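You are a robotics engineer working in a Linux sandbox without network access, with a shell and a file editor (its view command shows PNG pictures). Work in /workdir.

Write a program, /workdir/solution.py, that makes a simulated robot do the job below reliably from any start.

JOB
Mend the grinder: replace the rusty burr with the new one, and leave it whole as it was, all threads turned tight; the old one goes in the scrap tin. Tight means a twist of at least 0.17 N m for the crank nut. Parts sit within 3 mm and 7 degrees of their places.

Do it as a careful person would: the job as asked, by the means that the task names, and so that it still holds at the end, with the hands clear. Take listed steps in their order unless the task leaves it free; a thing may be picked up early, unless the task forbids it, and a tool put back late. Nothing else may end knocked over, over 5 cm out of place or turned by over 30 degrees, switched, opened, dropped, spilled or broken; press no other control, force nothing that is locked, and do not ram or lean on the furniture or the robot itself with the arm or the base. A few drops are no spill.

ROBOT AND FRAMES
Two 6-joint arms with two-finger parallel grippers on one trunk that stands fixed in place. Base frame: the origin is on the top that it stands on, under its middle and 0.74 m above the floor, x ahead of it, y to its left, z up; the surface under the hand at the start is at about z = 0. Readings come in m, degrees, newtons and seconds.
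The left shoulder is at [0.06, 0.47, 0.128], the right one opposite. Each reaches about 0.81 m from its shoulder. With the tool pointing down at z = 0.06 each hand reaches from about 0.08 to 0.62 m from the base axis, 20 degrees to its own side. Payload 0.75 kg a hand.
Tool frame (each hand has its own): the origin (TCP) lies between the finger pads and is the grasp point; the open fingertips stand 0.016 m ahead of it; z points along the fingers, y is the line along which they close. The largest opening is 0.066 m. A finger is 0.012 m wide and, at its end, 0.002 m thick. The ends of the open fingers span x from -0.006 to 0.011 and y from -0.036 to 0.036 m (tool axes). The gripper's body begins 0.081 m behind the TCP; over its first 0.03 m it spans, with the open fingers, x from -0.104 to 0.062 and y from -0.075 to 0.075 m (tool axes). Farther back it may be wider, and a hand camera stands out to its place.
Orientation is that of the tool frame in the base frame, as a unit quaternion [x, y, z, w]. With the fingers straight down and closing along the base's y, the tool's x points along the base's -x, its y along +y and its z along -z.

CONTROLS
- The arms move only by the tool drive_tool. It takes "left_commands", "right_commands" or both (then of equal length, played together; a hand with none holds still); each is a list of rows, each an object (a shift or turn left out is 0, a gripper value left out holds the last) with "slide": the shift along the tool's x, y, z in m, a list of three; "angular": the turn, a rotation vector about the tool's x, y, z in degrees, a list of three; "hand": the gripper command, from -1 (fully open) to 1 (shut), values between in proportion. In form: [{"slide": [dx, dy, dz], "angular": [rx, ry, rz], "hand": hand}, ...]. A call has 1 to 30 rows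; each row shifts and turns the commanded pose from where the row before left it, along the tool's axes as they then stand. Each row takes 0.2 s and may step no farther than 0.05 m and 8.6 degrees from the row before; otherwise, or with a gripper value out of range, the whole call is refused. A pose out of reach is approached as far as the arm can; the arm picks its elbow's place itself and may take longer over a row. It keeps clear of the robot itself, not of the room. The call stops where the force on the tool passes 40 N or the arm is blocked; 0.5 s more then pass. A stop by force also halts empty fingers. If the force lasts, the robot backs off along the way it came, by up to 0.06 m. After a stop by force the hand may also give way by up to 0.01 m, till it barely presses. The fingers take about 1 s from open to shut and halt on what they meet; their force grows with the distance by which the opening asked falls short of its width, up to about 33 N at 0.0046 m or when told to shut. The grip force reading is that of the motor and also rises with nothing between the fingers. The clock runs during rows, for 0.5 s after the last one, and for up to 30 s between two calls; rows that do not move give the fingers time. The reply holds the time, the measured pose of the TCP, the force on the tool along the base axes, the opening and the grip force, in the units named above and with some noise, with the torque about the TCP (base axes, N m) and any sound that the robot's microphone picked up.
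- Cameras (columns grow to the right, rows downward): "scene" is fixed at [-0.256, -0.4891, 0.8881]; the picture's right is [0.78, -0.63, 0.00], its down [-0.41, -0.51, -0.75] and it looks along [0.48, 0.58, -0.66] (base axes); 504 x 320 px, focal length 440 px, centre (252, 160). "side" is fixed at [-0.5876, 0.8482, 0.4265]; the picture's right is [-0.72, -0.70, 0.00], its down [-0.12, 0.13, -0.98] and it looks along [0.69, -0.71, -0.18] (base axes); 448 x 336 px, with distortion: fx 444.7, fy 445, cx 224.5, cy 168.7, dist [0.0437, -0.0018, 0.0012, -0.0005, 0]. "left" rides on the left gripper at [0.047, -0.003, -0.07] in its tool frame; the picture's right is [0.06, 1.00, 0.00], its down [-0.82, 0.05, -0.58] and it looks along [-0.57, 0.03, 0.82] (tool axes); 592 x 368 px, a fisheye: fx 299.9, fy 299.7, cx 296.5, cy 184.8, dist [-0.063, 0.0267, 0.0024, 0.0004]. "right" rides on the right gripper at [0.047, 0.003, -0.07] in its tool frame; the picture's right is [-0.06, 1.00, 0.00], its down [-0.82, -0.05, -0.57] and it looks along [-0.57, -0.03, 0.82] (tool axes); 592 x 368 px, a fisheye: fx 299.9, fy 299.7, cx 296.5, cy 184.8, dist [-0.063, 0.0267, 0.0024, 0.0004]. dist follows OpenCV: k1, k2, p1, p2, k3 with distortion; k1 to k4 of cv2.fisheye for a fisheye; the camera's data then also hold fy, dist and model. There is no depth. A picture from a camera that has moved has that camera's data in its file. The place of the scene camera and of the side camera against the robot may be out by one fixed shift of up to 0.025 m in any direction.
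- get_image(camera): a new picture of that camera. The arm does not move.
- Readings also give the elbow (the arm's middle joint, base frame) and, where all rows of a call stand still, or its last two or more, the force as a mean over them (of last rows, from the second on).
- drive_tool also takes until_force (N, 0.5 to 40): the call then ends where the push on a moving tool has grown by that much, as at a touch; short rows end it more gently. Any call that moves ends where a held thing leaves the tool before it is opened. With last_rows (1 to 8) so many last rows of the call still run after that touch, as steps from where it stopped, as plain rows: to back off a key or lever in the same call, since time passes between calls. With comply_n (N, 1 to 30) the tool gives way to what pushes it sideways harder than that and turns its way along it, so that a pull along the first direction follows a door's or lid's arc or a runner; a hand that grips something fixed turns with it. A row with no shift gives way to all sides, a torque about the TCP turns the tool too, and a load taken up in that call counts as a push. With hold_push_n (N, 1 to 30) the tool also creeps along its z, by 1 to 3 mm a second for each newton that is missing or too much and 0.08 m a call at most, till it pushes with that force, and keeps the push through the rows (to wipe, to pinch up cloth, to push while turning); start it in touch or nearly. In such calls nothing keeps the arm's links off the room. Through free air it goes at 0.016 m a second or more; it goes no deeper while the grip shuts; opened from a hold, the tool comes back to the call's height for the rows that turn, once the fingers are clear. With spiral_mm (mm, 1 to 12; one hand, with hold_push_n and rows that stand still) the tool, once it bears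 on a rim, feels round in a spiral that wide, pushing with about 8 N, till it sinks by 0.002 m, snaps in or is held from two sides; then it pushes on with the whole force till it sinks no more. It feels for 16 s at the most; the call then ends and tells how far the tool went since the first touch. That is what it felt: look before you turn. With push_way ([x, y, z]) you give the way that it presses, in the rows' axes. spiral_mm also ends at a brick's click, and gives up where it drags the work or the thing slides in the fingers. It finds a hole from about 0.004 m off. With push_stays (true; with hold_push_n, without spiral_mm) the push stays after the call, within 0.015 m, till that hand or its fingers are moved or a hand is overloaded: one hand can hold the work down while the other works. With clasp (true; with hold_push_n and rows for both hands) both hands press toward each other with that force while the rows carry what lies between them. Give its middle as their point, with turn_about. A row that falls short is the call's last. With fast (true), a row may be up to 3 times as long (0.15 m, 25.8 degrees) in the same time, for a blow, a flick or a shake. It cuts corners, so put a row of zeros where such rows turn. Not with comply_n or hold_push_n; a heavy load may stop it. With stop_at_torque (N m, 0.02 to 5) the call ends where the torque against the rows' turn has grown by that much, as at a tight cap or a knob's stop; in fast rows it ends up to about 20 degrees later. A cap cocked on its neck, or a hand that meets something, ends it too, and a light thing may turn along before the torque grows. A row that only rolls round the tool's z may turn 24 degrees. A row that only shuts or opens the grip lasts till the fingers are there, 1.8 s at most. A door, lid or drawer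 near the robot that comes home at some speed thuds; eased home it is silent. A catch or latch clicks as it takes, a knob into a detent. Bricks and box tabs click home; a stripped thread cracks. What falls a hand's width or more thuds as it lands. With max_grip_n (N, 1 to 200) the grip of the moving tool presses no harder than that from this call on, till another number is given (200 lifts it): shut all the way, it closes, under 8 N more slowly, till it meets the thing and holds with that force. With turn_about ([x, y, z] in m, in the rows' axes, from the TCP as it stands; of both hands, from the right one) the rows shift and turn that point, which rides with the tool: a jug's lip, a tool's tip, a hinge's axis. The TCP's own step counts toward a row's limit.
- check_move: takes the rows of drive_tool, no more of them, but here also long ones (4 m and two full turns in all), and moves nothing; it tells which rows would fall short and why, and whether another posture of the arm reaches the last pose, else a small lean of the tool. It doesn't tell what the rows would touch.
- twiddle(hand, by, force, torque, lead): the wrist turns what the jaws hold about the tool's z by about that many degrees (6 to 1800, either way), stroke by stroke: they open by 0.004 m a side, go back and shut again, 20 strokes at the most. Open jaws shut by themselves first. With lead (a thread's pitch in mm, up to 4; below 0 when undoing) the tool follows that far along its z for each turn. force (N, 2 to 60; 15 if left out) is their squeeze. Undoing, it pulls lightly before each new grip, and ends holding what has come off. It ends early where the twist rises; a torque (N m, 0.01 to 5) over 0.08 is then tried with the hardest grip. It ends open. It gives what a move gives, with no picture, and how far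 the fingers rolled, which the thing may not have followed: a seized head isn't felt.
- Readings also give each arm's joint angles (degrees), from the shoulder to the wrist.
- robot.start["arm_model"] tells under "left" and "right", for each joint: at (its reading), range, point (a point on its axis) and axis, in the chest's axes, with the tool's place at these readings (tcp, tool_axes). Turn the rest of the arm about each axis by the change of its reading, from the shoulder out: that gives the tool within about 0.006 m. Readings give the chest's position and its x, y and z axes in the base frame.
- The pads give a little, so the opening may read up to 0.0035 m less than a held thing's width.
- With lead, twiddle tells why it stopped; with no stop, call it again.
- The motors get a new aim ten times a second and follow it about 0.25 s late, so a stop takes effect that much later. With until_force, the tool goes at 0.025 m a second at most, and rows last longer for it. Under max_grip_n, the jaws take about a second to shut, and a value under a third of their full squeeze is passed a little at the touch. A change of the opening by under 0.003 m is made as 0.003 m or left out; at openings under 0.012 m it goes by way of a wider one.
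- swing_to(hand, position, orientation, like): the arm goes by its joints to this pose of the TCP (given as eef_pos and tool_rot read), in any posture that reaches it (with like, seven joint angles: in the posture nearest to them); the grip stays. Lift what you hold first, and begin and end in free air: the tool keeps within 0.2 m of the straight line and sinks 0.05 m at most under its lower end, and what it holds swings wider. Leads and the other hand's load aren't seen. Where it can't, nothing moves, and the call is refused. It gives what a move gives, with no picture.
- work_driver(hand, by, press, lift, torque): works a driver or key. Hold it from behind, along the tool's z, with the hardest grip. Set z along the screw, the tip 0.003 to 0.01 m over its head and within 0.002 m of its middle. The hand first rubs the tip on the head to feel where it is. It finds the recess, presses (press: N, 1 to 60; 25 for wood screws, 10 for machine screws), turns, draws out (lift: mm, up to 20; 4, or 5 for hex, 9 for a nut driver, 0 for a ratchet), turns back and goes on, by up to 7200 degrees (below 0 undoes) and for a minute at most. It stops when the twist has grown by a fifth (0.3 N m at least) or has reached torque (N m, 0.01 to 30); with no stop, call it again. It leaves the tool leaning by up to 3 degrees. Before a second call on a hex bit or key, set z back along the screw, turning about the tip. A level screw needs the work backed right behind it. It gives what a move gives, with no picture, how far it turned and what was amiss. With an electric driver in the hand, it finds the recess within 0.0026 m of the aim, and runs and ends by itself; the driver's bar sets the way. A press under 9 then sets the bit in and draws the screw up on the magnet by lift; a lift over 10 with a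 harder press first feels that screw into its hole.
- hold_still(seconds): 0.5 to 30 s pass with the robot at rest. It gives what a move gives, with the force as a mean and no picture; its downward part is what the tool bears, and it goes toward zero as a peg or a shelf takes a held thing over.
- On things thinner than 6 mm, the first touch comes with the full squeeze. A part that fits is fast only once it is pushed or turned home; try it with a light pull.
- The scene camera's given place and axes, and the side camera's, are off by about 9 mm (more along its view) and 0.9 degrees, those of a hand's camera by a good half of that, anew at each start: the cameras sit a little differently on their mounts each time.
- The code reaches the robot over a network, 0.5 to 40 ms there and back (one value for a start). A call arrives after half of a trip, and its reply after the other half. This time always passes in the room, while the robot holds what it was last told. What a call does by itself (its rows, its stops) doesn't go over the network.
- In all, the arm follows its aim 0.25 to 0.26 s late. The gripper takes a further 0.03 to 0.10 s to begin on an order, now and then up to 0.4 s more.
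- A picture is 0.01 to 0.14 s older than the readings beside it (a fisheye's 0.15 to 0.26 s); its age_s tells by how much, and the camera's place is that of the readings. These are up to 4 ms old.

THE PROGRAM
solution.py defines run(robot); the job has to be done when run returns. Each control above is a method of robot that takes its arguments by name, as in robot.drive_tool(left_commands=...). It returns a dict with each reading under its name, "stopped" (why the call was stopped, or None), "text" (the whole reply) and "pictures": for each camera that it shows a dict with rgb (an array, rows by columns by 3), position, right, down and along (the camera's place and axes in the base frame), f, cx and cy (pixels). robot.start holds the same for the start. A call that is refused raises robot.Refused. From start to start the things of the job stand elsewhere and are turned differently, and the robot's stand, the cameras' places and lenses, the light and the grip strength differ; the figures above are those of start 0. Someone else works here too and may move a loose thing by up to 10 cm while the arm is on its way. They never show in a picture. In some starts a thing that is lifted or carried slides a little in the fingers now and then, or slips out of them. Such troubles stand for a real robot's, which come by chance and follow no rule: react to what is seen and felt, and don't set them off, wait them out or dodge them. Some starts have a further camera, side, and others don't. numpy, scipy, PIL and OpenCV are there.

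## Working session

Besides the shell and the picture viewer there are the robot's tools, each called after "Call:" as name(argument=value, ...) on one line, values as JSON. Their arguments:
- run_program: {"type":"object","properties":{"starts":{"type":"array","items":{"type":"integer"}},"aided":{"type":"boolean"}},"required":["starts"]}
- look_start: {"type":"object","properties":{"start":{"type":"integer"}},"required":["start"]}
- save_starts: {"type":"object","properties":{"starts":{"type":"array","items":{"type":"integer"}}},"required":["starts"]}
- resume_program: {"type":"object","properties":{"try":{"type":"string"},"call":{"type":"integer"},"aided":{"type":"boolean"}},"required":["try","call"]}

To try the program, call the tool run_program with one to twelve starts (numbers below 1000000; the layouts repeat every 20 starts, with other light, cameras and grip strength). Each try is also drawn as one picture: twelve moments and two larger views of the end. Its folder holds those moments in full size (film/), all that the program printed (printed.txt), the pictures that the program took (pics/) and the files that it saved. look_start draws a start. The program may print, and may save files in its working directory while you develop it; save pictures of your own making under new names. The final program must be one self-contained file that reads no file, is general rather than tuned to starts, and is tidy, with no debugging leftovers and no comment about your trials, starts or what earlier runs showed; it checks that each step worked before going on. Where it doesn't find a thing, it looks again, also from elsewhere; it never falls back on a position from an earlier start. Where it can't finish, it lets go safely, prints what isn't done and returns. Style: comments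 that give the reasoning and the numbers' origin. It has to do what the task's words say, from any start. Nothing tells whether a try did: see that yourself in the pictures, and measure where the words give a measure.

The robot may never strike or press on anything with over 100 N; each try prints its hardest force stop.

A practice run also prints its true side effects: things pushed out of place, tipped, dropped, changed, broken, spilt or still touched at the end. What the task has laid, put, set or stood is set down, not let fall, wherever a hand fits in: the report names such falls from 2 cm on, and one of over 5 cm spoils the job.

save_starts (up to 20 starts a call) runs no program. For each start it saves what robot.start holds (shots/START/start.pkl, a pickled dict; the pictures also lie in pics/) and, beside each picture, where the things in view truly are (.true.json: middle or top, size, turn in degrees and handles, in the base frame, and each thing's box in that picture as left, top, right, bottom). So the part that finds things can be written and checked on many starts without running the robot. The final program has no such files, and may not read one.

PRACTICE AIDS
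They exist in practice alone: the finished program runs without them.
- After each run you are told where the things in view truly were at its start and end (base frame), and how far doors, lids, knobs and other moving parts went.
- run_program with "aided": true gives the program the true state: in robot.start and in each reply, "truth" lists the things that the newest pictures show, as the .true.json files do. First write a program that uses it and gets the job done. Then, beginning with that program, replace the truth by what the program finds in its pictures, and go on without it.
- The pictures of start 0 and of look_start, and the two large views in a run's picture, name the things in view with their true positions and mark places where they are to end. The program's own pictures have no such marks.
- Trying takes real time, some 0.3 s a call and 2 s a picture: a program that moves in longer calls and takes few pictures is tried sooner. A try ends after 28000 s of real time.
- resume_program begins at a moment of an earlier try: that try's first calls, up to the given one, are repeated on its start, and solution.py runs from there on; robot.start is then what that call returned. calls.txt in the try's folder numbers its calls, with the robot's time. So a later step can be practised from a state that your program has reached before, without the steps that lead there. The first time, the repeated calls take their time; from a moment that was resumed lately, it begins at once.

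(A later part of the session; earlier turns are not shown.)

```bash
cd /workdir && cat src/f_scene.py
```

```text
# ---------------------------------------------------------------- what is where

class Scene:
    """Knows where the things are, moves the hands among them and looks at them."""

    def __init__(self, robot):
        self.hands = [Hand(robot, "left"), Hand(robot, "right")]
        self.room = Room([hand.shoulder for hand in self.hands])
        self.body, self.tin = body(), tin()
        self.nut, self.crank, self.hopper = nut(), crank(), hopper()
        self.old, self.new = burr("rusty burr", "rust", "rust"), burr("new burr", "steel", "mirror")
        self.everything = [self.body, self.tin, self.nut, self.crank, self.hopper, self.old, self.new]
        # How unsure the joint offsets of both arms are, and the grinder's x, y and turn.
        self.doubt = np.diag(np.r_[np.tile([0.6, 0.7, 0.9, 2.5, 2.5, 2.5], 2) * DEG,
                                   0.05, 0.05, 10 * DEG] ** 2)

    def things(self, *but):
        held = [hand.load for hand in self.hands]
        return [thing for thing in self.everything
                if thing.T is not None and thing not in held and thing not in but]

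    def over(self, below, place, reach):
        return below.T is not None and (np.abs(apply(inv(below.T), place)[:2]) < reach).all()

    def mounted(self, thing):
        return thing is self.body or (thing.T is not None and tilt_of(thing.T) < 30 * DEG and
                                      self.over(self.body, apply(thing.T, thing.foot * UP), 0.03))

    def in_tin(self, place):
        return self.over(self.tin, place, (0.062, 0.052))

    def grinder(self):
        return [thing for thing in self.things() if self.mounted(thing)]

    def misfit(self, part):
        """Shift and turn of a part against its place in the grinder."""
        about = pose(part.foot * UP)
        error = gap(about, inv(self.body.T) @ part.T @ about)
        error[5] = wrap(error[5], part.period) if part.period else 0
        return error

    def lies(self, part):
        """Seated means within the task's 3 mm and 7 degrees. A part that is right down has
        been centred by its seat, so its height is what counts."""
        if self.mounted(part):
            error = np.abs(self.misfit(part))
            near = (error[:3] < (4 * MM, 4 * MM, 2.5 * MM)).all() and np.linalg.norm(error[3:]) < 6.2 * DEG
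            return "seat" if near else "grinder"
        if not self.in_tin(part.centre()):
            return "table"
        inside = np.abs(apply(inv(self.tin.T), part.points())[:, :2]) < (0.066, 0.056)
        return "tin" if inside.all() and part.centre()[2] < TIN_FLOOR + 0.03 else "brim"

    # ------------------------------------------------------------ moving about

    def shape(self, hand):
        points = hand_points(hand.width)
        return np.vstack([points, hand.load.points(hand.held)]) if hand.load else points

    def travel(self, hand, goal):
        """One arm moves at a time, while the other waits over its own side of the table."""
        for other in self.hands:
            if other is not hand:
                self.rest(other)
        self.go(hand, goal)

    def go(self, hand, goal):
        route = self.room.route(self.room.floors(self.things()), hand, goal, self.shape(hand))
        if route is None:
            raise Setback(f"the {hand.side} hand has no clear way to {np.round(goal[:3, 3], 2)}")
        if not hand.load:
            route = route[:-2:2] + route[-2:]
        hand.line(*route, step=0.015 if hand.load else 0.027)

    def rest(self, hand):
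        place = (0.28, hand.shoulder[1], 0.32)
        if np.linalg.norm(hand.T[:3, 3] - place) > 0.05:
            self.go(hand, pose(place, downward(0)))

    def viewpoint(self, hand, target, distance, heading=None):
        """A pose that shows target just under the fingertips, 22 degrees from the tool's z."""
        heading = hand.bearing(target) if heading is None else heading
        floors, shape = self.room.floors(self.things()), self.shape(hand)
        heights = self.room.heights([thing for thing in self.things()
                                     if np.linalg.norm((thing.centre() - target)[:2]) > 0.03])
        options = []
        for turn, lean, further in itertools.product((0, 25, -25, 50, -50, 90, -90),
                                                     (0, 10, 20, 30), (1, 1.25, 1.6)):
            R = downward(heading + turn * DEG, lean * DEG)
            eye = target - distance * further * R @ (-math.sin(22 * DEG), 0, math.cos(22 * DEG))
            T, sight = pose(eye - R @ hand.eye[:3, 3], R), np.linspace(eye, target, 30)[:-3]
            cost = abs(turn) / 60 + lean / 30 + 2 * (further - 1) + hand.strain(T)
            if (cost < math.inf and hand.headroom(T) > 0
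                    and self.room.depths(floors, hand, T, shape)[1] < 0):
                hidden = self.leaflet_found and (self.room.at(heights, sight) > sight[:, 2]).any()
                options.append((cost + 3 * hidden, T))
        return min(options, key=lambda option: option[0])[1] if options else None

    def look_at(self, hand, target, distance, heading=None):
        T = self.viewpoint(hand, target, distance, heading)
        if T is None:
            return None
        if np.linalg.norm(gap(hand.T, T) * (1, 1, 1, 0.1, 0.1, 0.1)) > 0.015:
            self.travel(hand, T)
        return hand.look()

    def nearest(self, place):
        busy = [hand for hand in self.hands if hand.load]
        return busy[0] if busy else min(
            self.hands, key=lambda hand: np.linalg.norm(hand.shoulder[:2] - place[:2]))

    # ------------------------------------------------------------ measuring

    def around(self, place, *but):
        """What may hide a thing at place."""
        return ([(thing, thing.T) for thing in self.things(*but) if thing.seen
                 and np.linalg.norm((thing.centre() - place)[:2]) < 0.2]
                + [(hand.load, hand.T @ hand.held) for hand in self.hands
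                   if hand.load and hand.load not in but])

    def calibrate(self, hand, view, found):
        """The grinder stands upright and fast, so its picture tells how far the joints' readings
        are off. A Kalman step; the offsets drift a little with posture and load."""
        mine = slice(0, 6) if hand is self.hands[0] else slice(6, 12)
        in_camera, about = inv(view.T) @ found.T @ self.body.middle, self.body.middle

        def error(x):
            camera = hand.fk(hand.q + x[mine])[0] @ hand.eye
            return gap(about, inv(upright(x[12], x[13], 0, x[14])) @ camera @ in_camera)

        P = self.doubt
        P[mine, mine] += np.eye(6) * (0.1 * DEG) ** 2
        noise = (inv(found.info + np.eye(6))
                 + np.diag(np.repeat([0.1 * MM, 0.1 * DEG], 3) ** 2))
        x = before = np.r_[self.hands[0].offset, self.hands[1].offset, self.body.T[:2, 3],
                           yaw_of(self.body.T)]
        say("  calibrate", hand.side, mmdeg(error(x)), round(found.share, 2), found.count)  #D
        for _ in range(3):
            J = np.array([error(x + 1e-6 * unit) - error(x) for unit in np.eye(15)]).T / 1e-6
            gain = P @ J.T @ inv(J @ P @ J.T + noise)
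            x = before - gain @ (error(x) + J @ (before - x))
        self.doubt = P - gain @ J @ P
        hand.offset = x[mine]
        self.hands[0].offset, self.hands[1].offset = x[:6], x[6:12]
        shift = upright(x[12], x[13], 0, x[14]) @ inv(self.body.T)
        for thing in self.grinder():
            thing.T = shift @ thing.T
        view.T = hand.T @ hand.eye

    def sight(self, hand, view):
        """Corrects a hand by the grinder, if the picture shows enough of it."""
        whole = [self.body] + [self.hopper] * (self.hopper in self.things() and self.hopper.seen
                                               and self.lies(self.hopper) == "seat")
        solids = [solid for thing in whole for solid in thing.solids]
        others = self.around(self.body.T[:3, 3], *whole)
        if not self.hopper.seen:
            others.append((self.hopper, self.body.T))
        for options in ({"reaches": (6, 4, 3, 2, 2)}, {"shift": 24}):
            found = measure(view, self.body, self.body.T, (4, 4, 4, 1.5, 1.5, 1.5), others, solids,
                            **options)
            if found.sure and found.count > 60:
                self.calibrate(hand, view, found)
                return True
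        return False

    def face_grinder(self, hand, heading=None):
        """A close picture of the grinder, by which the hand has been corrected."""
        heading = hand.bearing(self.body.T[:3, 3]) if heading is None else heading
        for turn, distance in ((0, 0.22), (0, 0.28), (30, 0.25), (-30, 0.25)):
            view = self.look_at(hand, self.body.T[:3, 3] + 0.11 * UP, distance, heading + turn * DEG)
            if view and self.sight(hand, view):
                return view
        raise Setback("the grinder is not to be seen where it stood")

    def sighting(self, view, thing):
        """The best fit of a thing on the table or in the tin: as it was, else anyhow."""
        heights, eye = self.room.heights([self.body]), view.T[:3, 3]

        def in_sight(place):
            sight = np.linspace(place, eye, 60)
            return (np.linalg.norm(place - eye) < 0.6
                    and (self.room.at(heights, sight) < sight[:, 2] + 0.03).all())

        def level(place):
            return TIN_FLOOR * (thing is not self.tin and self.in_tin(place))

        best = NO_FIT
        if thing.T is not None and not self.mounted(thing):
            place = thing.centre()
            guess = thing.lying(place * (1, 1, 0) + level(place) * UP, thing.T[:3, :3])
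            best = identify(view, thing, [guess], self.around(place, thing))
        say("    known", thing.name, round(best.share, 2), best.count)  #D
        for blob in thing.blobs:
            if best.sure and best.share > 0.8:
                break
            for place in filter(in_sight, places_of(view, blob, blob.centre[2] - thing.foot)):
                found = identify(view, thing, guesses(view, thing, blob, place, level(place)),
                                 self.around(place, thing))
                say("    blob", place, round(found.share, 2), found.count, round(tilt_of(found.T) / DEG))  #D
                if found.sure and evidence(found) > 1.15 * evidence(best) * best.sure:
                    best = found
        return best if best.sure else NO_FIT

    def spot(self, view, thing):
        found = self.sighting(view, thing)
        if found.count:
            self.note(thing, found.T)
        return found.count > 0

    def note(self, thing, T):
        """A thing that seems to lie nearly flat does lie flat."""
        T = thing.alike(T)
        lean = np.cross(T[:3, 2], UP) * np.sign(T[2, 2])
        if np.linalg.norm(lean) < 5 * DEG:
            T = pose(thing.centre(T), rot(lean) @ T[:3, :3]) @ inv(thing.middle)
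        thing.T, thing.seen = T, True
        say("  note", thing.name, versus(thing))  #D

    def spot_mounted(self, view, part):
        """Finds a part on the grinder: in its seat, or stuck on the way there."""
        others, best = self.around(self.body.T[:3, 3], part), NO_FIT
        about = pose(part.pad * UP)

        def refit(T):
            return measure(view, part, T, (0.6, 0.6, 3, 2, 2, 8), others, about=about)

        for height in [0] + part.gates + [THREAD] * (part is self.nut):
            turns = range(0, 360, 20) if height and part is self.crank else [0]
            # Till the nut clamps it, the crank hangs to its knob's side by 4 degrees.
            for turn, droop in itertools.product(turns, [0, 4][:1 + (part is self.crank)]):
                found = refit(self.body.T @ upright(0, 0, height, turn * DEG) @ about
                              @ pose(R=rot([droop * DEG, 0, 0])) @ inv(about))
                # A burr that is right down has its ears in their slots.
                if found.count and part.marks and (height or part is self.hopper):
                    found = refit(turned(view, part, found.T, others))
                best = max(best, found, key=lambda f: f.share * f.sure)
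            if best.share > 0.7:
                break
        if best.sure:
            part.T, part.seen = part.alike(best.T), True
            say("  mounted", part.name, mmdeg(self.misfit(part)), round(best.share, 2), versus(part))  #D
        return best.sure

    def weigh(self, hand, view):
        """Measures how the part sits in the fingers. They centre it between them and keep it
        parallel to them, but it may slide or swing along the pads, or have rolled as they shut."""
        part, best = hand.load, NO_FIT
        others, pad = self.around(hand.T[:3, 3], part), hand.T @ pose(PAD)

        def refit(T, spread=(3, 1, 3, 1, 4, 3)):
            return measure(view, part, T, spread, others, about=inv(T) @ pad)

        for swing in (0, 8, -8, 18, -18):
            found = refit(pad @ pose(R=rot([0, swing * DEG, 0])) @ inv(pad) @ hand.T @ hand.held)
            if found.count and part.marks:
                found = refit(turned(view, part, found.T, others))
            best = max(best, found, key=lambda f: f.share * f.sure)
            if best.share > 0.75:
                break
        # A dark part shows poorly before the dark hopper. A clearer measure holds good then,
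        # unless this picture speaks against it: a slip by 1.5 mm costs a share of 0.2 or more.
        if (best.share < hand.clearest - 0.15
                and refit(hand.T @ hand.held, [0.02] * 6).share > max(0.5, best.share - 0.14)):
            say("  weigh", part.name, "[] as before", round(best.share, 2))  #D
            return True
        if best.sure:
            held = inv(hand.T) @ best.T
            say("  weigh", part.name, mmdeg(gap(hand.held @ pose(part.pad * UP), held @ pose(part.pad * UP))), round(best.share, 2), best.count)  #D
            hand.held, hand.clearest = held, best.share
        return best.sure

    # ------------------------------------------------------------ searching

    def lookouts(self, near):
        """Pictures of the table, beginning at the place near and going farther and farther."""
        places = [np.array([x, y, 0.0]) for x in (0.12, 0.27, 0.42) for y in np.linspace(-0.4, 0.4, 6)]
        places.sort(key=lambda place: np.linalg.norm(place[:2] - near[:2]))
        first = near * (1, 1, 0)
        for place, turn, distance in ([(first, 0, 0.25), (first, 50, 0.33)]
                                      + [(place, 0, 0.38) for place in places]):
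            hand = self.nearest(place)
            if self.room.at(self.room.leaflet * self.leaflet_found, place) < 0.1:
                view = self.look_at(hand, place, distance, hand.bearing(place) + turn * DEG)
                if view:
                    yield view

    def confirm(self, hand, thing):
        """A close look, which tells a thing from a chance likeness to it."""
        place = thing.centre()
        heading = heading_of(hand.T) if abs(hand.roll_at(hand.T)) < 1 else None
        view = self.look_at(hand, place, 0.115 + 0.7 * thing.size, heading)
        found = self.sighting(view, thing) if view else NO_FIT
        if evidence(found) > 30:
            self.note(thing, found.T)
        return evidence(found) > 30

    def locate(self, thing, hand=None):
        """Looks for a thing where it was last, then round about."""
        near = self.body.T[:3, 3] if thing.T is None else thing.centre()
        hand, thing.seen = hand or self.nearest(near), False
        if self.over(self.body, near, 0.11) and near[2] > 0.09:
            heading = heading_of(hand.T) if abs(hand.roll_at(hand.T)) < 1 else hand.bearing(near)
            # That it is not right in its seat is believed only after looks from three sides.
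            for turn in (0, 40, -40):
                view = self.face_grinder(hand, heading + turn * DEG)
                if self.spot_mounted(view, thing) and self.lies(thing) == "seat":
                    break
            if thing.seen:
                return
        elif thing.T is not None and self.confirm(hand, thing):
            return
        for view in self.lookouts(near):
            if self.spot(view, thing) and self.confirm(self.nearest(thing.centre()), thing):
                return
        raise Trouble(f"the {thing.name} is not to be found")

    def find_grinder(self, hand):
        """Finds the whole grinder with a hand whose readings may still be off by degrees."""
        solids = self.body.solids + self.hopper.solids + self.crank.solids
        side, blob = np.sign(hand.shoulder[1]), self.body.blobs[0]
        places = [(x, side * y, 0.1) for y in (0.05, 0.2, -0.1, 0.35) for x in (0.25, 0.15, 0.38)]
        if self.body.T is not None:
            places = [self.body.T[:3, 3] + 0.1 * UP] + places
        for place in places:
            view = self.look_at(hand, np.array(place), 0.32)
            for x, y, _ in places_of(view, blob, blob.centre[2]) if view else ():
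                found = max((measure(view, self.body, upright(x, y, 0, yaw * DEG),
                                     (15, 15, 15, 4, 4, 10), (), solids,
                                     reaches=(16, 12, 9, 6, 4, 3, 2, 2))
                             for yaw in range(0, 360, 30)), key=lambda f: f.share * f.count)
                if found.sure and found.count > 100:
                    if self.body.T is None:
                        for thing in (self.body, self.nut, self.crank, self.hopper, self.old):
                            thing.T, thing.seen = upright(*found.T[:2, 3], 0, yaw_of(found.T)), True
                    self.calibrate(hand, view, found)
                    return True
        return False

    def survey(self):
        """Each hand is corrected by the grinder from three sides and then maps its half."""
        self.leaflet_found, views = False, []
        hands = sorted(self.hands, key=lambda hand: abs(hand.T[1, 3]))
        for hand in hands:
            if not self.find_grinder(hand):
                raise Trouble(f"the {hand.side} hand does not find the grinder")
            place = self.body.T[:3, 3]
            for turn in (-40, 40):
                view = self.look_at(hand, place + 0.1 * UP, 0.28, hand.bearing(place) + turn * DEG)
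                if view and self.sight(hand, view):
                    views.append(view)
            for out, heading in ((0.05, 0), (0.2, 0)):
                view = self.look_at(hand, place + (0.05, out * np.sign(hand.shoulder[1]), 0), 0.38, heading)
                if view:
                    views.append(view)
        self.leaflet_found = self.room.find_leaflet(views, self.body.T[:3, 3])
        if not self.leaflet_found:
            raise Trouble("the leaflet is not to be found, so it cannot be kept clear of")
        # From here on the grinder is the fixed point that the hands are corrected by.
        self.doubt[12:], self.doubt[:, 12:] = 0, 0
        say("survey", versus(self.body), [hand.offset / DEG for hand in self.hands])  #D
        for thing in (self.tin, self.new):
            found = max((self.sighting(view, thing) for view in views), key=evidence)
            if evidence(found) > 40:
                self.note(thing, found.T)
            else:
                self.locate(thing)
```

```bash
cd /workdir && cat src/c_model.py src/e_room.py
```

```text
# ---------------------------------------------------------------- the things of the job

OPEN = 0.066
# The middle of the pads' last centimetre, in the tool frame.
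PAD = np.array([4, 0, 14]) * MM
SHAFT_TIP = 194 * MM
TIN_FLOOR = 4 * MM
ALL_ROUND = range(-165, 181, 15)

# A disc or ring by which a thing is first noticed: material, centre, inner and outer radius.
Blob = namedtuple("Blob", "stuff centre inner outer")
# The tool's pose in a part's frame, the opening that it reads there, and how awkward that is.
Grip = namedtuple("Grip", "T width cost")


class Thing:
    """Something to be found in pictures. Its sizes are in mm, measured in close pictures; those
    of the grinder's parts are given as they sit in the whole grinder, crank toward -y.

    It looks the same after a turn by period (0: any turn). rests are the ways it can lie on a
    table, as a tilt about y after a turn about z, in degrees.
    """

    def __init__(self, name, solids, blobs, period=2 * math.pi, rests=((0, 0),)):
        self.name, self.solids, self.period = name, solids, period
        self.blobs = [Blob(stuff, np.array(centre) * MM, inner * MM, outer * MM)
                      for stuff, centre, inner, outer in blobs]
        self.rests = [rot([0, tilt * DEG, 0]) @ rot(turn * DEG * UP) for tilt, turn in rests]
        self.hull = np.vstack([solid.hull for solid in solids])
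        self.foot = self.hull[:, 2].min()
        self.middle = pose((self.hull.min(0) + self.hull.max(0)) / 2)
        self.size = np.linalg.norm(np.ptp(self.hull, axis=0))
        self.T, self.seen, self.marks = None, False, []

    def points(self, T=None):
        return apply(self.T if T is None else T, self.hull)

    def centre(self, T=None):
        return ((self.T if T is None else T) @ self.middle)[:3, 3]

    def alike(self, T):
        """Of the poses that look like T, the one nearest to the last known."""
        turn = 0 if self.T is None else yaw_of(inv(self.T) @ T)
        return T @ upright(0, 0, 0, (wrap(turn, self.period) if self.period else 0) - turn)

    def lying(self, place, R):
        """The pose with the turn R whose middle is over place and whose lowest point is at it."""
        T = pose(place, R) @ inv(self.middle)
        return raised(T, place[2] - self.points(T)[:, 2].min())


class Part(Thing):
    """A thing that is carried. On the way to its seat it has to enter something at each of the
    heights in gates. With its grips it can be seated; rescues take it up however it has fallen.
    On its side it rests just as well after a turn about its axis by roll."""

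    def __init__(self, name, solids, blobs, period, rests, roll, gates, grips, rescues):
        super().__init__(name, solids, blobs, period, rests)
        self.gates, self.grips, self.rescues = [gate * MM for gate in gates], grips, rescues
        self.marks = [solid for solid in solids if isinstance(solid, Box) and period == math.pi]
        self.pad = apply(grips[0].T, PAD)[2]
        self.clear = max(self.gates[0], SHAFT_TIP - self.foot)
        self.layings = np.array([rest @ rot(turn * DEG * UP) for rest in self.rests
                                 for turn in range(0, 360, roll)])

    def clearance(self, grip, ups):
        """The open hand's least height over a table on which the part lies, for each of the
        directions ups in its frame. The hand may lean 4 degrees more than is read."""
        shape = hand_points(opening(grip.width))
        hand = apply(grip.T, shape) @ ups.T - 4 * DEG * (PAD[2] - shape[:, 2:])
        return hand.min(0) - (self.hull @ ups.T).min(0)

    def laying(self, grip, upright_worth=2.0):
        """The best way to lay the part down with a grip, and its price. That counts the part's
        tilt, the hand's lean and, most of all, any want of room for the hand."""
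        ups = self.layings[:, 2]
        cost = (upright_worth * np.arccos(ups[:, 2].clip(-1, 1)) + slant(-ups @ grip.T[:3, 2])
                + 2 * np.maximum(0, -self.clearance(grip, ups)) / MM)
        return self.layings[cost.argmin()], cost.min()


def slant(cosine):
    """The price of a hand that leans from straight down: 1 at 45 degrees."""
    return (np.arccos(np.clip(cosine, -1, 1)) / (45 * DEG)) ** 2


def grips_on(pad, width, turns, leans, at=(0, 0), point=PAD, cost=0.0):
    """Grips across an upright cylinder, with the given point of the tool at the height pad."""
    return [Grip(pose(np.array([*at, pad]) * MM, downward(turn * DEG, lean * DEG)) @ pose(-point),
                 width * MM, cost) for turn in turns for lean in leans]


def opening(width):
    return min(OPEN, width + 0.024)


def body():
    """Bare steel only mirrors what is round it, so it hides things but gives no outline."""
    return Thing("grinder", [
        Box("wood", (-60.2, 60.2), (-60.2, 60.2), (88.8, 97)),
        Box("wood", (-54.5, 54.5), (-54.5, 54.5), (10, 88.8)),
        Box("wood", (-61.2, 61.2), (-77, 77), (0, 10)),
        Box("mirror", (-72, -54), (-7, 7), (27, 41)),
        Lathe("black", [(31.9, 97), (31.9, 107.5), (26, 107.5)], rims=[0, 1]),
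        Lathe("mirror", [(5, 97), (5, 180), (3, 180), (3, 194), (0, 194)], rims=[]),
    ], [("green", (0, 0, 150), 24, 48)])


def tin():
    walls = ([Box("red", x, (-53, 53), (0, 25)) for x in ((-63, -62), (62, 63))]
             + [Box("red", (-63, 63), y, (0, 25)) for y in ((-53, -52), (52, 53))])
    return Thing("scrap tin", [Box("red", (-62, 62), (-52, 52), (0, 4))] + walls,
                 [("red", (0, 0, 15), 0, 58)], math.pi)


def nut():
    """It is held on the wrist's axis, so that the last joint alone can turn it."""
    return Part("crank nut", [
        Lathe("brass", [(3.2, 181), (7, 181), (7, 186), (12.05, 186), (12.7, 186.65),
                        (12.7, 194.35), (12.05, 195), (3.6, 195)], rims=range(1, 7)),
        Lathe("brass", [(3.6, 195), (3.2, 195), (3.2, 181)], rims=[1, 2], sharp=True),
    ], [("brass", (0, 0, 190), 4, 12)], 0, [(0, 0), (43, 0), (90, 0), (180, 0)], roll=15,
        gates=[13], grips=grips_on(185.5, 23.8, ALL_ROUND, [0], point=PAD * UP),
        rescues=grips_on(188.5, 23.8, ALL_ROUND, ALL_ROUND))


def crank():
    """It tumbles about its long arm, so a rescue takes the knob along that, clear of the arm."""
    return Part("crank", [
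        Lathe("black", [(4, 169), (10.9, 169), (10.9, 181), (4, 181)], rims=[1, 2]),
        Box("black", (-6.9, 6.9), (-89, 0), (169.5, 174)),
        Lathe("wood", [(7, 174), (7, 181.1), (12.9, 189), (12.9, 203.9), (10.6, 207.5), (7, 209),
                       (0, 209)], rims=range(6), at=(0, -82.2)),
    ], [("wood", (0, -82.2, 197), 0, 12), ("black", (0, 0, 175), 4, 11)], 2 * math.pi,
        [(tilt, 0) for tilt in (0, 75, -75, 132, -132)], roll=360,
        gates=[25, 11], grips=grips_on(175, 21.5, (-90, 90), [12]),
        rescues=grips_on(196, 25.5, ALL_ROUND, range(-120, 121, 15), at=(0, -82.2)))


def hopper():
    """Its enamel is so glossy that the cone's outside may take any colour. A rescue takes the
    hub from above or, as it barely fits between the fingers, at some cost the collar from below."""
    return Part("hopper", [
        Lathe("green", [(50.3, 151), (50.3, 152), (47.7, 152), (25.5, 118), (25.5, 107),
                        (29.1, 107), (29.1, 119.5)], rims=[0, 1, 4, 5], sharp=True),
        Lathe("any", [(29.1, 119.5), (50.3, 151)], rims=[1]),
        Lathe("green", [(5, 138), (10.9, 138), (10.9, 169), (5, 169)], rims=[1, 2], sharp=True),
        Box("green", (-4, 4), (-44, 44), (142, 147), sharp=True),
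    ], [("green", (0, 0, 145), 20, 46)], math.pi, [(0, 0), (64, 0), (157, 0), (180, 0)], roll=15,
        gates=[56, 42, 12], grips=grips_on(153, 21.5, (-90, 90), [12]),
        rescues=grips_on(160, 21.5, ALL_ROUND, range(-45, 46, 15))
        + grips_on(113, 57.5, ALL_ROUND, [*range(-180, -104, 10), *range(110, 180, 10)], cost=1))


def burr(name, face, wall):
    """A ring with two ears, held above them for its seat and between them for a rescue from
    below. The new one's faces look grey, while its walls mirror the table."""
    ears = [Box(face, (-8.4, 8.4), y, (97, 106), sharp=True) for y in ((24, 32.1), (-32.1, -24))]
    return Part(name, [
        Lathe(face, [(24.9, 118.3), (24.9, 119), (20.6, 119)], rims=[1, 2], sharp=True),
        Lathe(face, [(16.6, 97), (24.9, 97), (24.9, 97.7)], rims=[1], sharp=True),
        Lathe(wall, [(24.9, 97.7), (24.9, 118.3)], rims=[]),
        Lathe(wall, [(20.6, 119), (16.6, 97)], rims=[]),
    ] + ears, [(face, (0, 0, 108), 17, 25)], math.pi,
        [(0, 0), (90, -30), (90, 0), (90, 30), (180, 0)], roll=180, gates=[11],
        grips=[grip for turn in range(-60, 61, 15) for grip in
               grips_on(114.3, 49.5, (turn - 90, turn + 90), (12, 24), cost=(turn / 60) ** 2)],
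        rescues=grips_on(114.3, 49.5, ALL_ROUND, range(-45, 46, 15))
        + grips_on(108, 49.5, (-120, -90, -60, 60, 90, 120), ALL_ROUND))


@functools.lru_cache
def hand_points(width):
    """Points on the fingers, their rail, the camera, the motor's box and the wrist."""
    half = width / MM / 2
    blocks = [((0, 10), (half, half + 3), 16), ((-8, 14), (half, half + 10), -6),
              ((-18, 18), (half, half + 20), -28), ((-27, 20), (half, half + 32), -52),
              ((-28, 28), (0, 80), -72), ((40, 66), (0, 22), -58), ((-104, -50), (0, 45), -94),
              ((-50, 62), (0, 45), -100), ((-50, 62), (0, 45), -125), ((-45, 45), (0, 45), -150),
              ((-45, 45), (0, 45), -175)]
    points = np.vstack([Box("black", x, y, (z, z)).hull for x, y, z in blocks])
    return np.unique(np.vstack([points, points * (1, -1, 1)]), axis=0)


def finger_edges(width):
    """Three straight outline edges of each finger, as (side, from, to) in the tool frame."""
    for side in (-1, 1):
        near, far = (np.array([x * MM, side * width / 2, 16 * MM]) for x in (9.6, -0.8))
        yield side, far + 55 * MM * np.array([-0.37, side * 0.10, -1]), far
        yield side, far, near
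        yield side, near, near + 22 * MM * np.array([0.20, side * 0.43, -1])


def finger_outline(view, width, T):
    points, tangents = [], []
    for side, a, b in finger_edges(width):
        share = np.linspace(0.12, 0.88, max(8, int(np.linalg.norm(b - a) / (1.5 * MM))))
        points.append(a + np.outer(share, b - a))
        tangents.append(np.tile(side * (b - a), (len(share), 1)))
    points = apply(T, np.vstack(points))
    pixels, normals = normals_of(view, points, np.vstack(tangents) @ T[:3, :3].T)
    keep = view.shows(pixels)
    return Outline(points[keep], pixels[keep], normals[keep], np.full(keep.sum(), "black"))


def hide_fingers(view, width, T):
    """Marks the pixels that the fingers and their carriers cover."""
    for side in (-1, 1):
        corners = np.array([(-27, 7, -54), (-0.8, 0, 16), (9.6, 0, 16), (13.6, 8.6, -4),
                            (17, 30, -20), (18, 70, -22), (-27, 90, -54)]) * (MM, side * MM, MM)
        corners[:, 1] += side * width / 2
        rim = np.vstack([np.linspace(a, b, 10) for a, b in zip(corners, np.roll(corners, -1, 0))])
        shape = [np.round(view.project(apply(T, rim))).astype(np.int32)]
        cv2.fillPoly(view.hidden, shape, 1)
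        cv2.polylines(view.hidden, shape, True, 1, 7)
    view.hidden[view.rays(np.dstack(np.meshgrid(np.arange(view.width), np.arange(view.height))))
                [..., 2] < 0.47] = 1


# ---------------------------------------------------------------- finding things

def table_grid(cell):
    x, y = np.meshgrid(np.arange(-0.15, 0.75, cell), np.arange(-0.7, 0.7, cell), indexing="ij")
    return np.dstack([x, y, 0 * x])


def disc(radius, cell):
    n = math.ceil(radius / cell)
    return np.hypot(*np.mgrid[-n:n + 1, -n:n + 1]) * cell


def places_of(view, blob, height, count=6):
    """Places at which the picture, seen as a map at some height, shows a blob."""
    cell = max(2 * MM, blob.outer / 12)
    grid = table_grid(cell) + height * UP
    like, shown = (np.float32(a) for a in view.match(blob.stuff, grid))
    r = disc(2.1 * blob.outer, cell)

    def mean(inner, outer):
        mask = (r >= inner) & (r <= outer)
        mask = np.float32(mask / mask.sum())
        return cv2.filter2D(like, -1, mask) / np.maximum(cv2.filter2D(shown, -1, mask), 0.7)

    score = mean(blob.inner, blob.outer) - 1.5 * mean(1.6 * blob.outer, 2.1 * blob.outer)
    for _ in range(count):
        i, j = np.unravel_index(score.argmax(), score.shape)
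        if score[i, j] < 0.15:
            return
        score[np.linalg.norm(grid - grid[i, j], axis=2) < 1.5 * blob.outer] = 0
        yield grid[i, j]


def guesses(view, thing, blob, place, level):
    """For each way a thing can rest on a level, the turns that lay its outline best round its
    blob, seen toward place. From one turn tried to the next it moves by about 7 pixels."""
    eye = view.T[:3, 3]
    pixel = np.linalg.norm(place - eye) / view.focal[0]
    extent = np.linalg.norm(thing.hull - blob.centre, axis=1).max()
    step = np.clip(7 * pixel / extent, 4 * DEG, 20 * DEG)
    for rest in thing.rests:
        height = apply(thing.lying(level * UP, rest), blob.centre)[2]
        at = eye + (place - eye) * (height - eye[2]) / (place[2] - eye[2])
        period = thing.period if abs(rest[2, 2]) > 0.99 else 2 * math.pi
        poses = [pose(at, rot(yaw * UP) @ rest) @ pose(-blob.centre)
                 for yaw in np.linspace(0, period, 1 + int(period / step), endpoint=False)]
        scores = np.array([best_shift(view, outline(view, thing.solids, inv(view.T) @ T),
                                      (4 * MM + 0.1 * extent) / pixel)[1] for T in poses])
        peaks = scores * (scores >= np.maximum(np.roll(scores, 1), np.roll(scores, -1)))
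        yield from (poses[i] for i in np.argsort(-peaks)[:3] if peaks[i] > 0)


def identify(view, thing, poses, others=()):
    """The best fit from any of the poses: resting as guessed, or leaning on something."""
    def refit(T, tilt=0.6, **options):
        return measure(view, thing, T, (8, 8, 3, tilt, tilt, 10), others,
                       about=inv(T) @ pose(thing.centre(T)), **options)

    fits = sorted((refit(T, shift=18) for T in poses), key=evidence, reverse=True)
    fits = [found for found in fits[:3] if found.count]
    if not fits or len(thing.rests) == 1:
        return fits[0] if fits else NO_FIT
    fits = [refit(turned(view, thing, found.T, others))
            if thing.marks and abs(found.T[2, 2]) > 0.9 else found for found in fits]
    best = max(fits, key=evidence)
    leaning = max((refit(found.T, 15) for found in fits), key=evidence)
    return leaning if evidence(leaning) > 1.15 * evidence(best) else best


def turned(view, part, T, others):
    """A ring fits nearly as well at any turn. So its marks, the ears or the bar, are turned till
    those of their edges that a turn shifts meet the most contrast. In doubt the turn stays."""
    T, steps = inv(view.T) @ T, np.arange(-2, 3)[:, None]
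    hiding = ([(solid, T) for solid in part.solids if solid not in part.marks]
              + [(solid, inv(view.T) @ P) for other, P in others for solid in other.solids])

    def contrast(pixels, across):
        rgb = sample(view.rgb, pixels[:, None] + steps * across[:, None])
        return np.linalg.norm(rgb[:, 2:] - rgb[:, :-2], axis=2).max(1) / (rgb.mean((1, 2)) + 20)

    def score(turn):
        edge = outline(view, part.marks, T @ upright(0, 0, 0, turn), hiding, spacing=3)
        if not len(edge.pixels):
            return 0.5 * (turn == 0)
        along = edge.normals[:, ::-1] * (1, -1)
        shifted = normals_of(view, edge.points, np.cross(T[:3, 2], edge.points - T[:3, 3]))[1]
        gain = np.clip(contrast(edge.pixels, edge.normals) - contrast(edge.pixels, along), -0.5, 0.5)
        return gain @ np.abs((shifted * along).sum(1)) + 0.5 * (turn == 0)

    return view.T @ T @ upright(0, 0, 0, max(np.arange(-90, 90, 3) * DEG, key=score))


def measure(view, thing, guess, spread, others=(), solids=None, about=None, **options):
    """Fits a thing near the pose guess; others are (thing, pose) pairs that may hide it."""
    eye = inv(view.T)
    hiding = [(solid, eye @ T) for other, T in others for solid in other.solids]
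    spread = np.array(spread) * np.repeat([MM, DEG], 3)
    found = fit(view, lambda T: outline(view, solids or thing.solids, T, hiding, spacing=4),
                eye @ guess, spread, thing.middle if about is None else about, **options)
    trace(view, thing, solids or thing.solids, hiding, guess, found)  #D
    return found._replace(T=view.T @ found.T)


def evidence(found):
    """Edge points that bear a fit out, less half as many as do not."""
    return found.count * (1.5 - 0.5 / max(found.share, 0.01))


# ---------------------------------------------------------------- where there is room

class Room:
    """Maps of the table: the heights of what stands on it, and where it was seen to be bare."""

    CELL = 5 * MM
    # Room kept round obstacles, sideways and above: at the least, and by choice.
    MARGINS = ((7 * MM, 3 * MM), (25 * MM, 18 * MM))

    def __init__(self, shoulders):
        self.grid = table_grid(self.CELL)
        # A mast stands in the middle, and each arm on a low eight-sided plate.
        self.robot = np.float32(self.within((0, 0), 0.06))
        sides = np.array([toward(angle * DEG) for angle in range(0, 360, 45)]).T
        for shoulder in shoulders:
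            plate = ((self.grid - shoulder) @ sides).max(2) < 0.102
            self.robot += 0.012 * plate + 0.18 * self.within(shoulder, 0.065)
        # Till the leaflet is found, its height may be met anywhere.
        self.leaflet = np.full_like(self.robot, 0.265)

    def within(self, place, radius):
        return np.linalg.norm(self.grid[..., :2] - place[:2], axis=2) < radius

    def cells(self, points):
        cells = np.round((points[..., :2] - self.grid[0, 0, :2]) / self.CELL).astype(int)
        return np.clip(cells, 0, np.array(self.robot.shape) - 1)

    def at(self, chart, points):
        cells = self.cells(points)
        return chart[cells[..., 0], cells[..., 1]]

    def heights(self, things):
        heights = np.maximum(self.robot, self.leaflet)
        for thing in things:
            for solid in thing.solids:
                points, layer = apply(thing.T, solid.hull), np.zeros_like(heights)
                cv2.fillConvexPoly(layer, cv2.convexHull(np.int32(self.cells(points)[:, ::-1])),
                                   float(points[:, 2].max()))
                heights = np.maximum(heights, layer)
        return heights

    def floors(self, things):
        """For each of the margins, the height that any point of the hand has to stay above."""
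        heights = self.heights(things)
        return [cv2.dilate(np.where(heights > TIN_FLOOR + 3 * MM, heights + above, -1).astype(np.float32),
                           np.uint8(disc(beside, self.CELL) <= beside + MM))
                for beside, above in self.MARGINS]

    def depths(self, floors, hand, T, points):
        """How far the tool at T has to rise to clear each floor; the forearm counts too."""
        wrist, elbow = hand.links(T)
        side = 0.03 * toward(hand.bearing(wrist) + math.pi / 2)
        arm = np.linspace(wrist, elbow, 16) - 0.035 * UP
        points = np.vstack([apply(T, points), arm, arm + side, arm - side])
        return np.array([(self.at(floor, points) - points[:, 2]).max() for floor in floors])

    def bare(self, view):
        """Where a picture shows the table top, and which cells it shows at all."""
        like, shown = view.match("table", self.grid)
        return cv2.medianBlur(np.float32(like), 3) > 0.5, shown

    def find_leaflet(self, views, near):
        """The leaflet is an easel 0.42 m wide: find its foot line, with table before it and
        paper behind it. From there it rises to 0.265 m within 0.09 m and is 0.195 m deep."""
        table = np.any([self.bare(view)[0] for view in views], 0)
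        paper = np.any([view.match("steel", self.grid)[0] > 0.5 for view in views], 0) & ~table
        chart = np.float32(paper) - table
        x, y = np.mgrid[-45:46, -45:46] * self.CELL
        best = (0.3, None, None)
        for yaw in np.arange(-60, 61, 2) * DEG:
            depth, along = x * math.cos(yaw) + y * math.sin(yaw), y * math.cos(yaw) - x * math.sin(yaw)
            mask = np.sign(depth) * (np.abs(depth) < 0.03) * (np.abs(along) < 0.21)
            score = cv2.filter2D(chart, -1, np.float32(mask / np.abs(mask).sum()),
                                 borderType=cv2.BORDER_CONSTANT) * self.within(near, 0.33)
            if score.max() > best[0]:
                best = (score.max(), self.grid.reshape(-1, 3)[score.argmax()], yaw)
        _, foot, yaw = best
        say("leaflet", best[0], foot, yaw and yaw / DEG)  #D
        if foot is None:
            return False
        depth, along = (self.grid - foot) @ toward(yaw), (self.grid - foot) @ toward(yaw + math.pi / 2)
        self.leaflet = np.float32(np.clip(depth * 0.265 / 0.09, 0.01, 0.265)
                                  * ((depth > -5 * MM) & (depth < 0.2) & (np.abs(along) < 0.22)))
        return True

    def route(self, floors, hand, goal, points):
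        """The shortest way to goal: straight or bowed to a side, and lifted over what is below.
        A load is raised before it goes across, so that it is never swung toward a thing."""
        start, best = hand.T, (math.inf, None)
        line = goal[:3, 3] - start[:3, 3]
        turn = abs(hand.roll_at(goal) - hand.roll_at(start))
        shares = np.linspace(0, 1, 3 + int(max(np.linalg.norm(line) / 0.012, turn / (5 * DEG))))
        straight = [hand.between(start, goal, share) for share in shares]
        aside = toward(math.atan2(line[1], line[0]) + math.pi / 2)
        for bow in (0, 0.06, -0.06, 0.12, -0.12, 0.2, -0.2):
            poses = [pose(bow * math.sin(math.pi * s) * aside) @ T for s, T in zip(shares, straight)]
            least, wanted = np.array([self.depths(floors, hand, T, points) for T in poses]).T
            lowest = np.array([apply(T, points)[:, 2].min() for T in poses])
            least, wanted = np.maximum(least, -lowest), np.maximum(wanted, 0.018 - lowest)
            most = np.array([hand.headroom(T) for T in poses])
            lifts = taut(shares, np.clip(wanted, 0, 0.3))
            if hand.load:
                level = np.array([T[2, 3] for T in poses])
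                lifts = np.maximum.accumulate((level + lifts)[::-1])[::-1] - level
            lifts = np.minimum(lifts, most)
            poses = [raised(T, lift) for T, lift in zip(poses, lifts)]
            if (least > lifts).any():
                continue
            poses.append(goal)
            places = np.array([T[:3, 3] for T in [start] + poses])
            cost = (np.linalg.norm(np.diff(places, axis=0), axis=1).sum() + abs(bow)
                    + 10 * np.clip(wanted - lifts, 0, 0.03).max())
            best = min(best, (cost, poses), key=lambda option: option[0])
        return best[1]


def taut(x, y):
    """The heights of a string pulled tight over the points (x, y)."""
    corners = []
    for point in zip(x, y):
        while len(corners) > 1:
            (x0, y0), (x1, y1) = corners[-2:]
            if (y1 - y0) * (point[0] - x0) > (point[1] - y0) * (x1 - x0):
                break
            corners.pop()
        corners.append(point)
    return np.interp(x, *zip(*corners))
```

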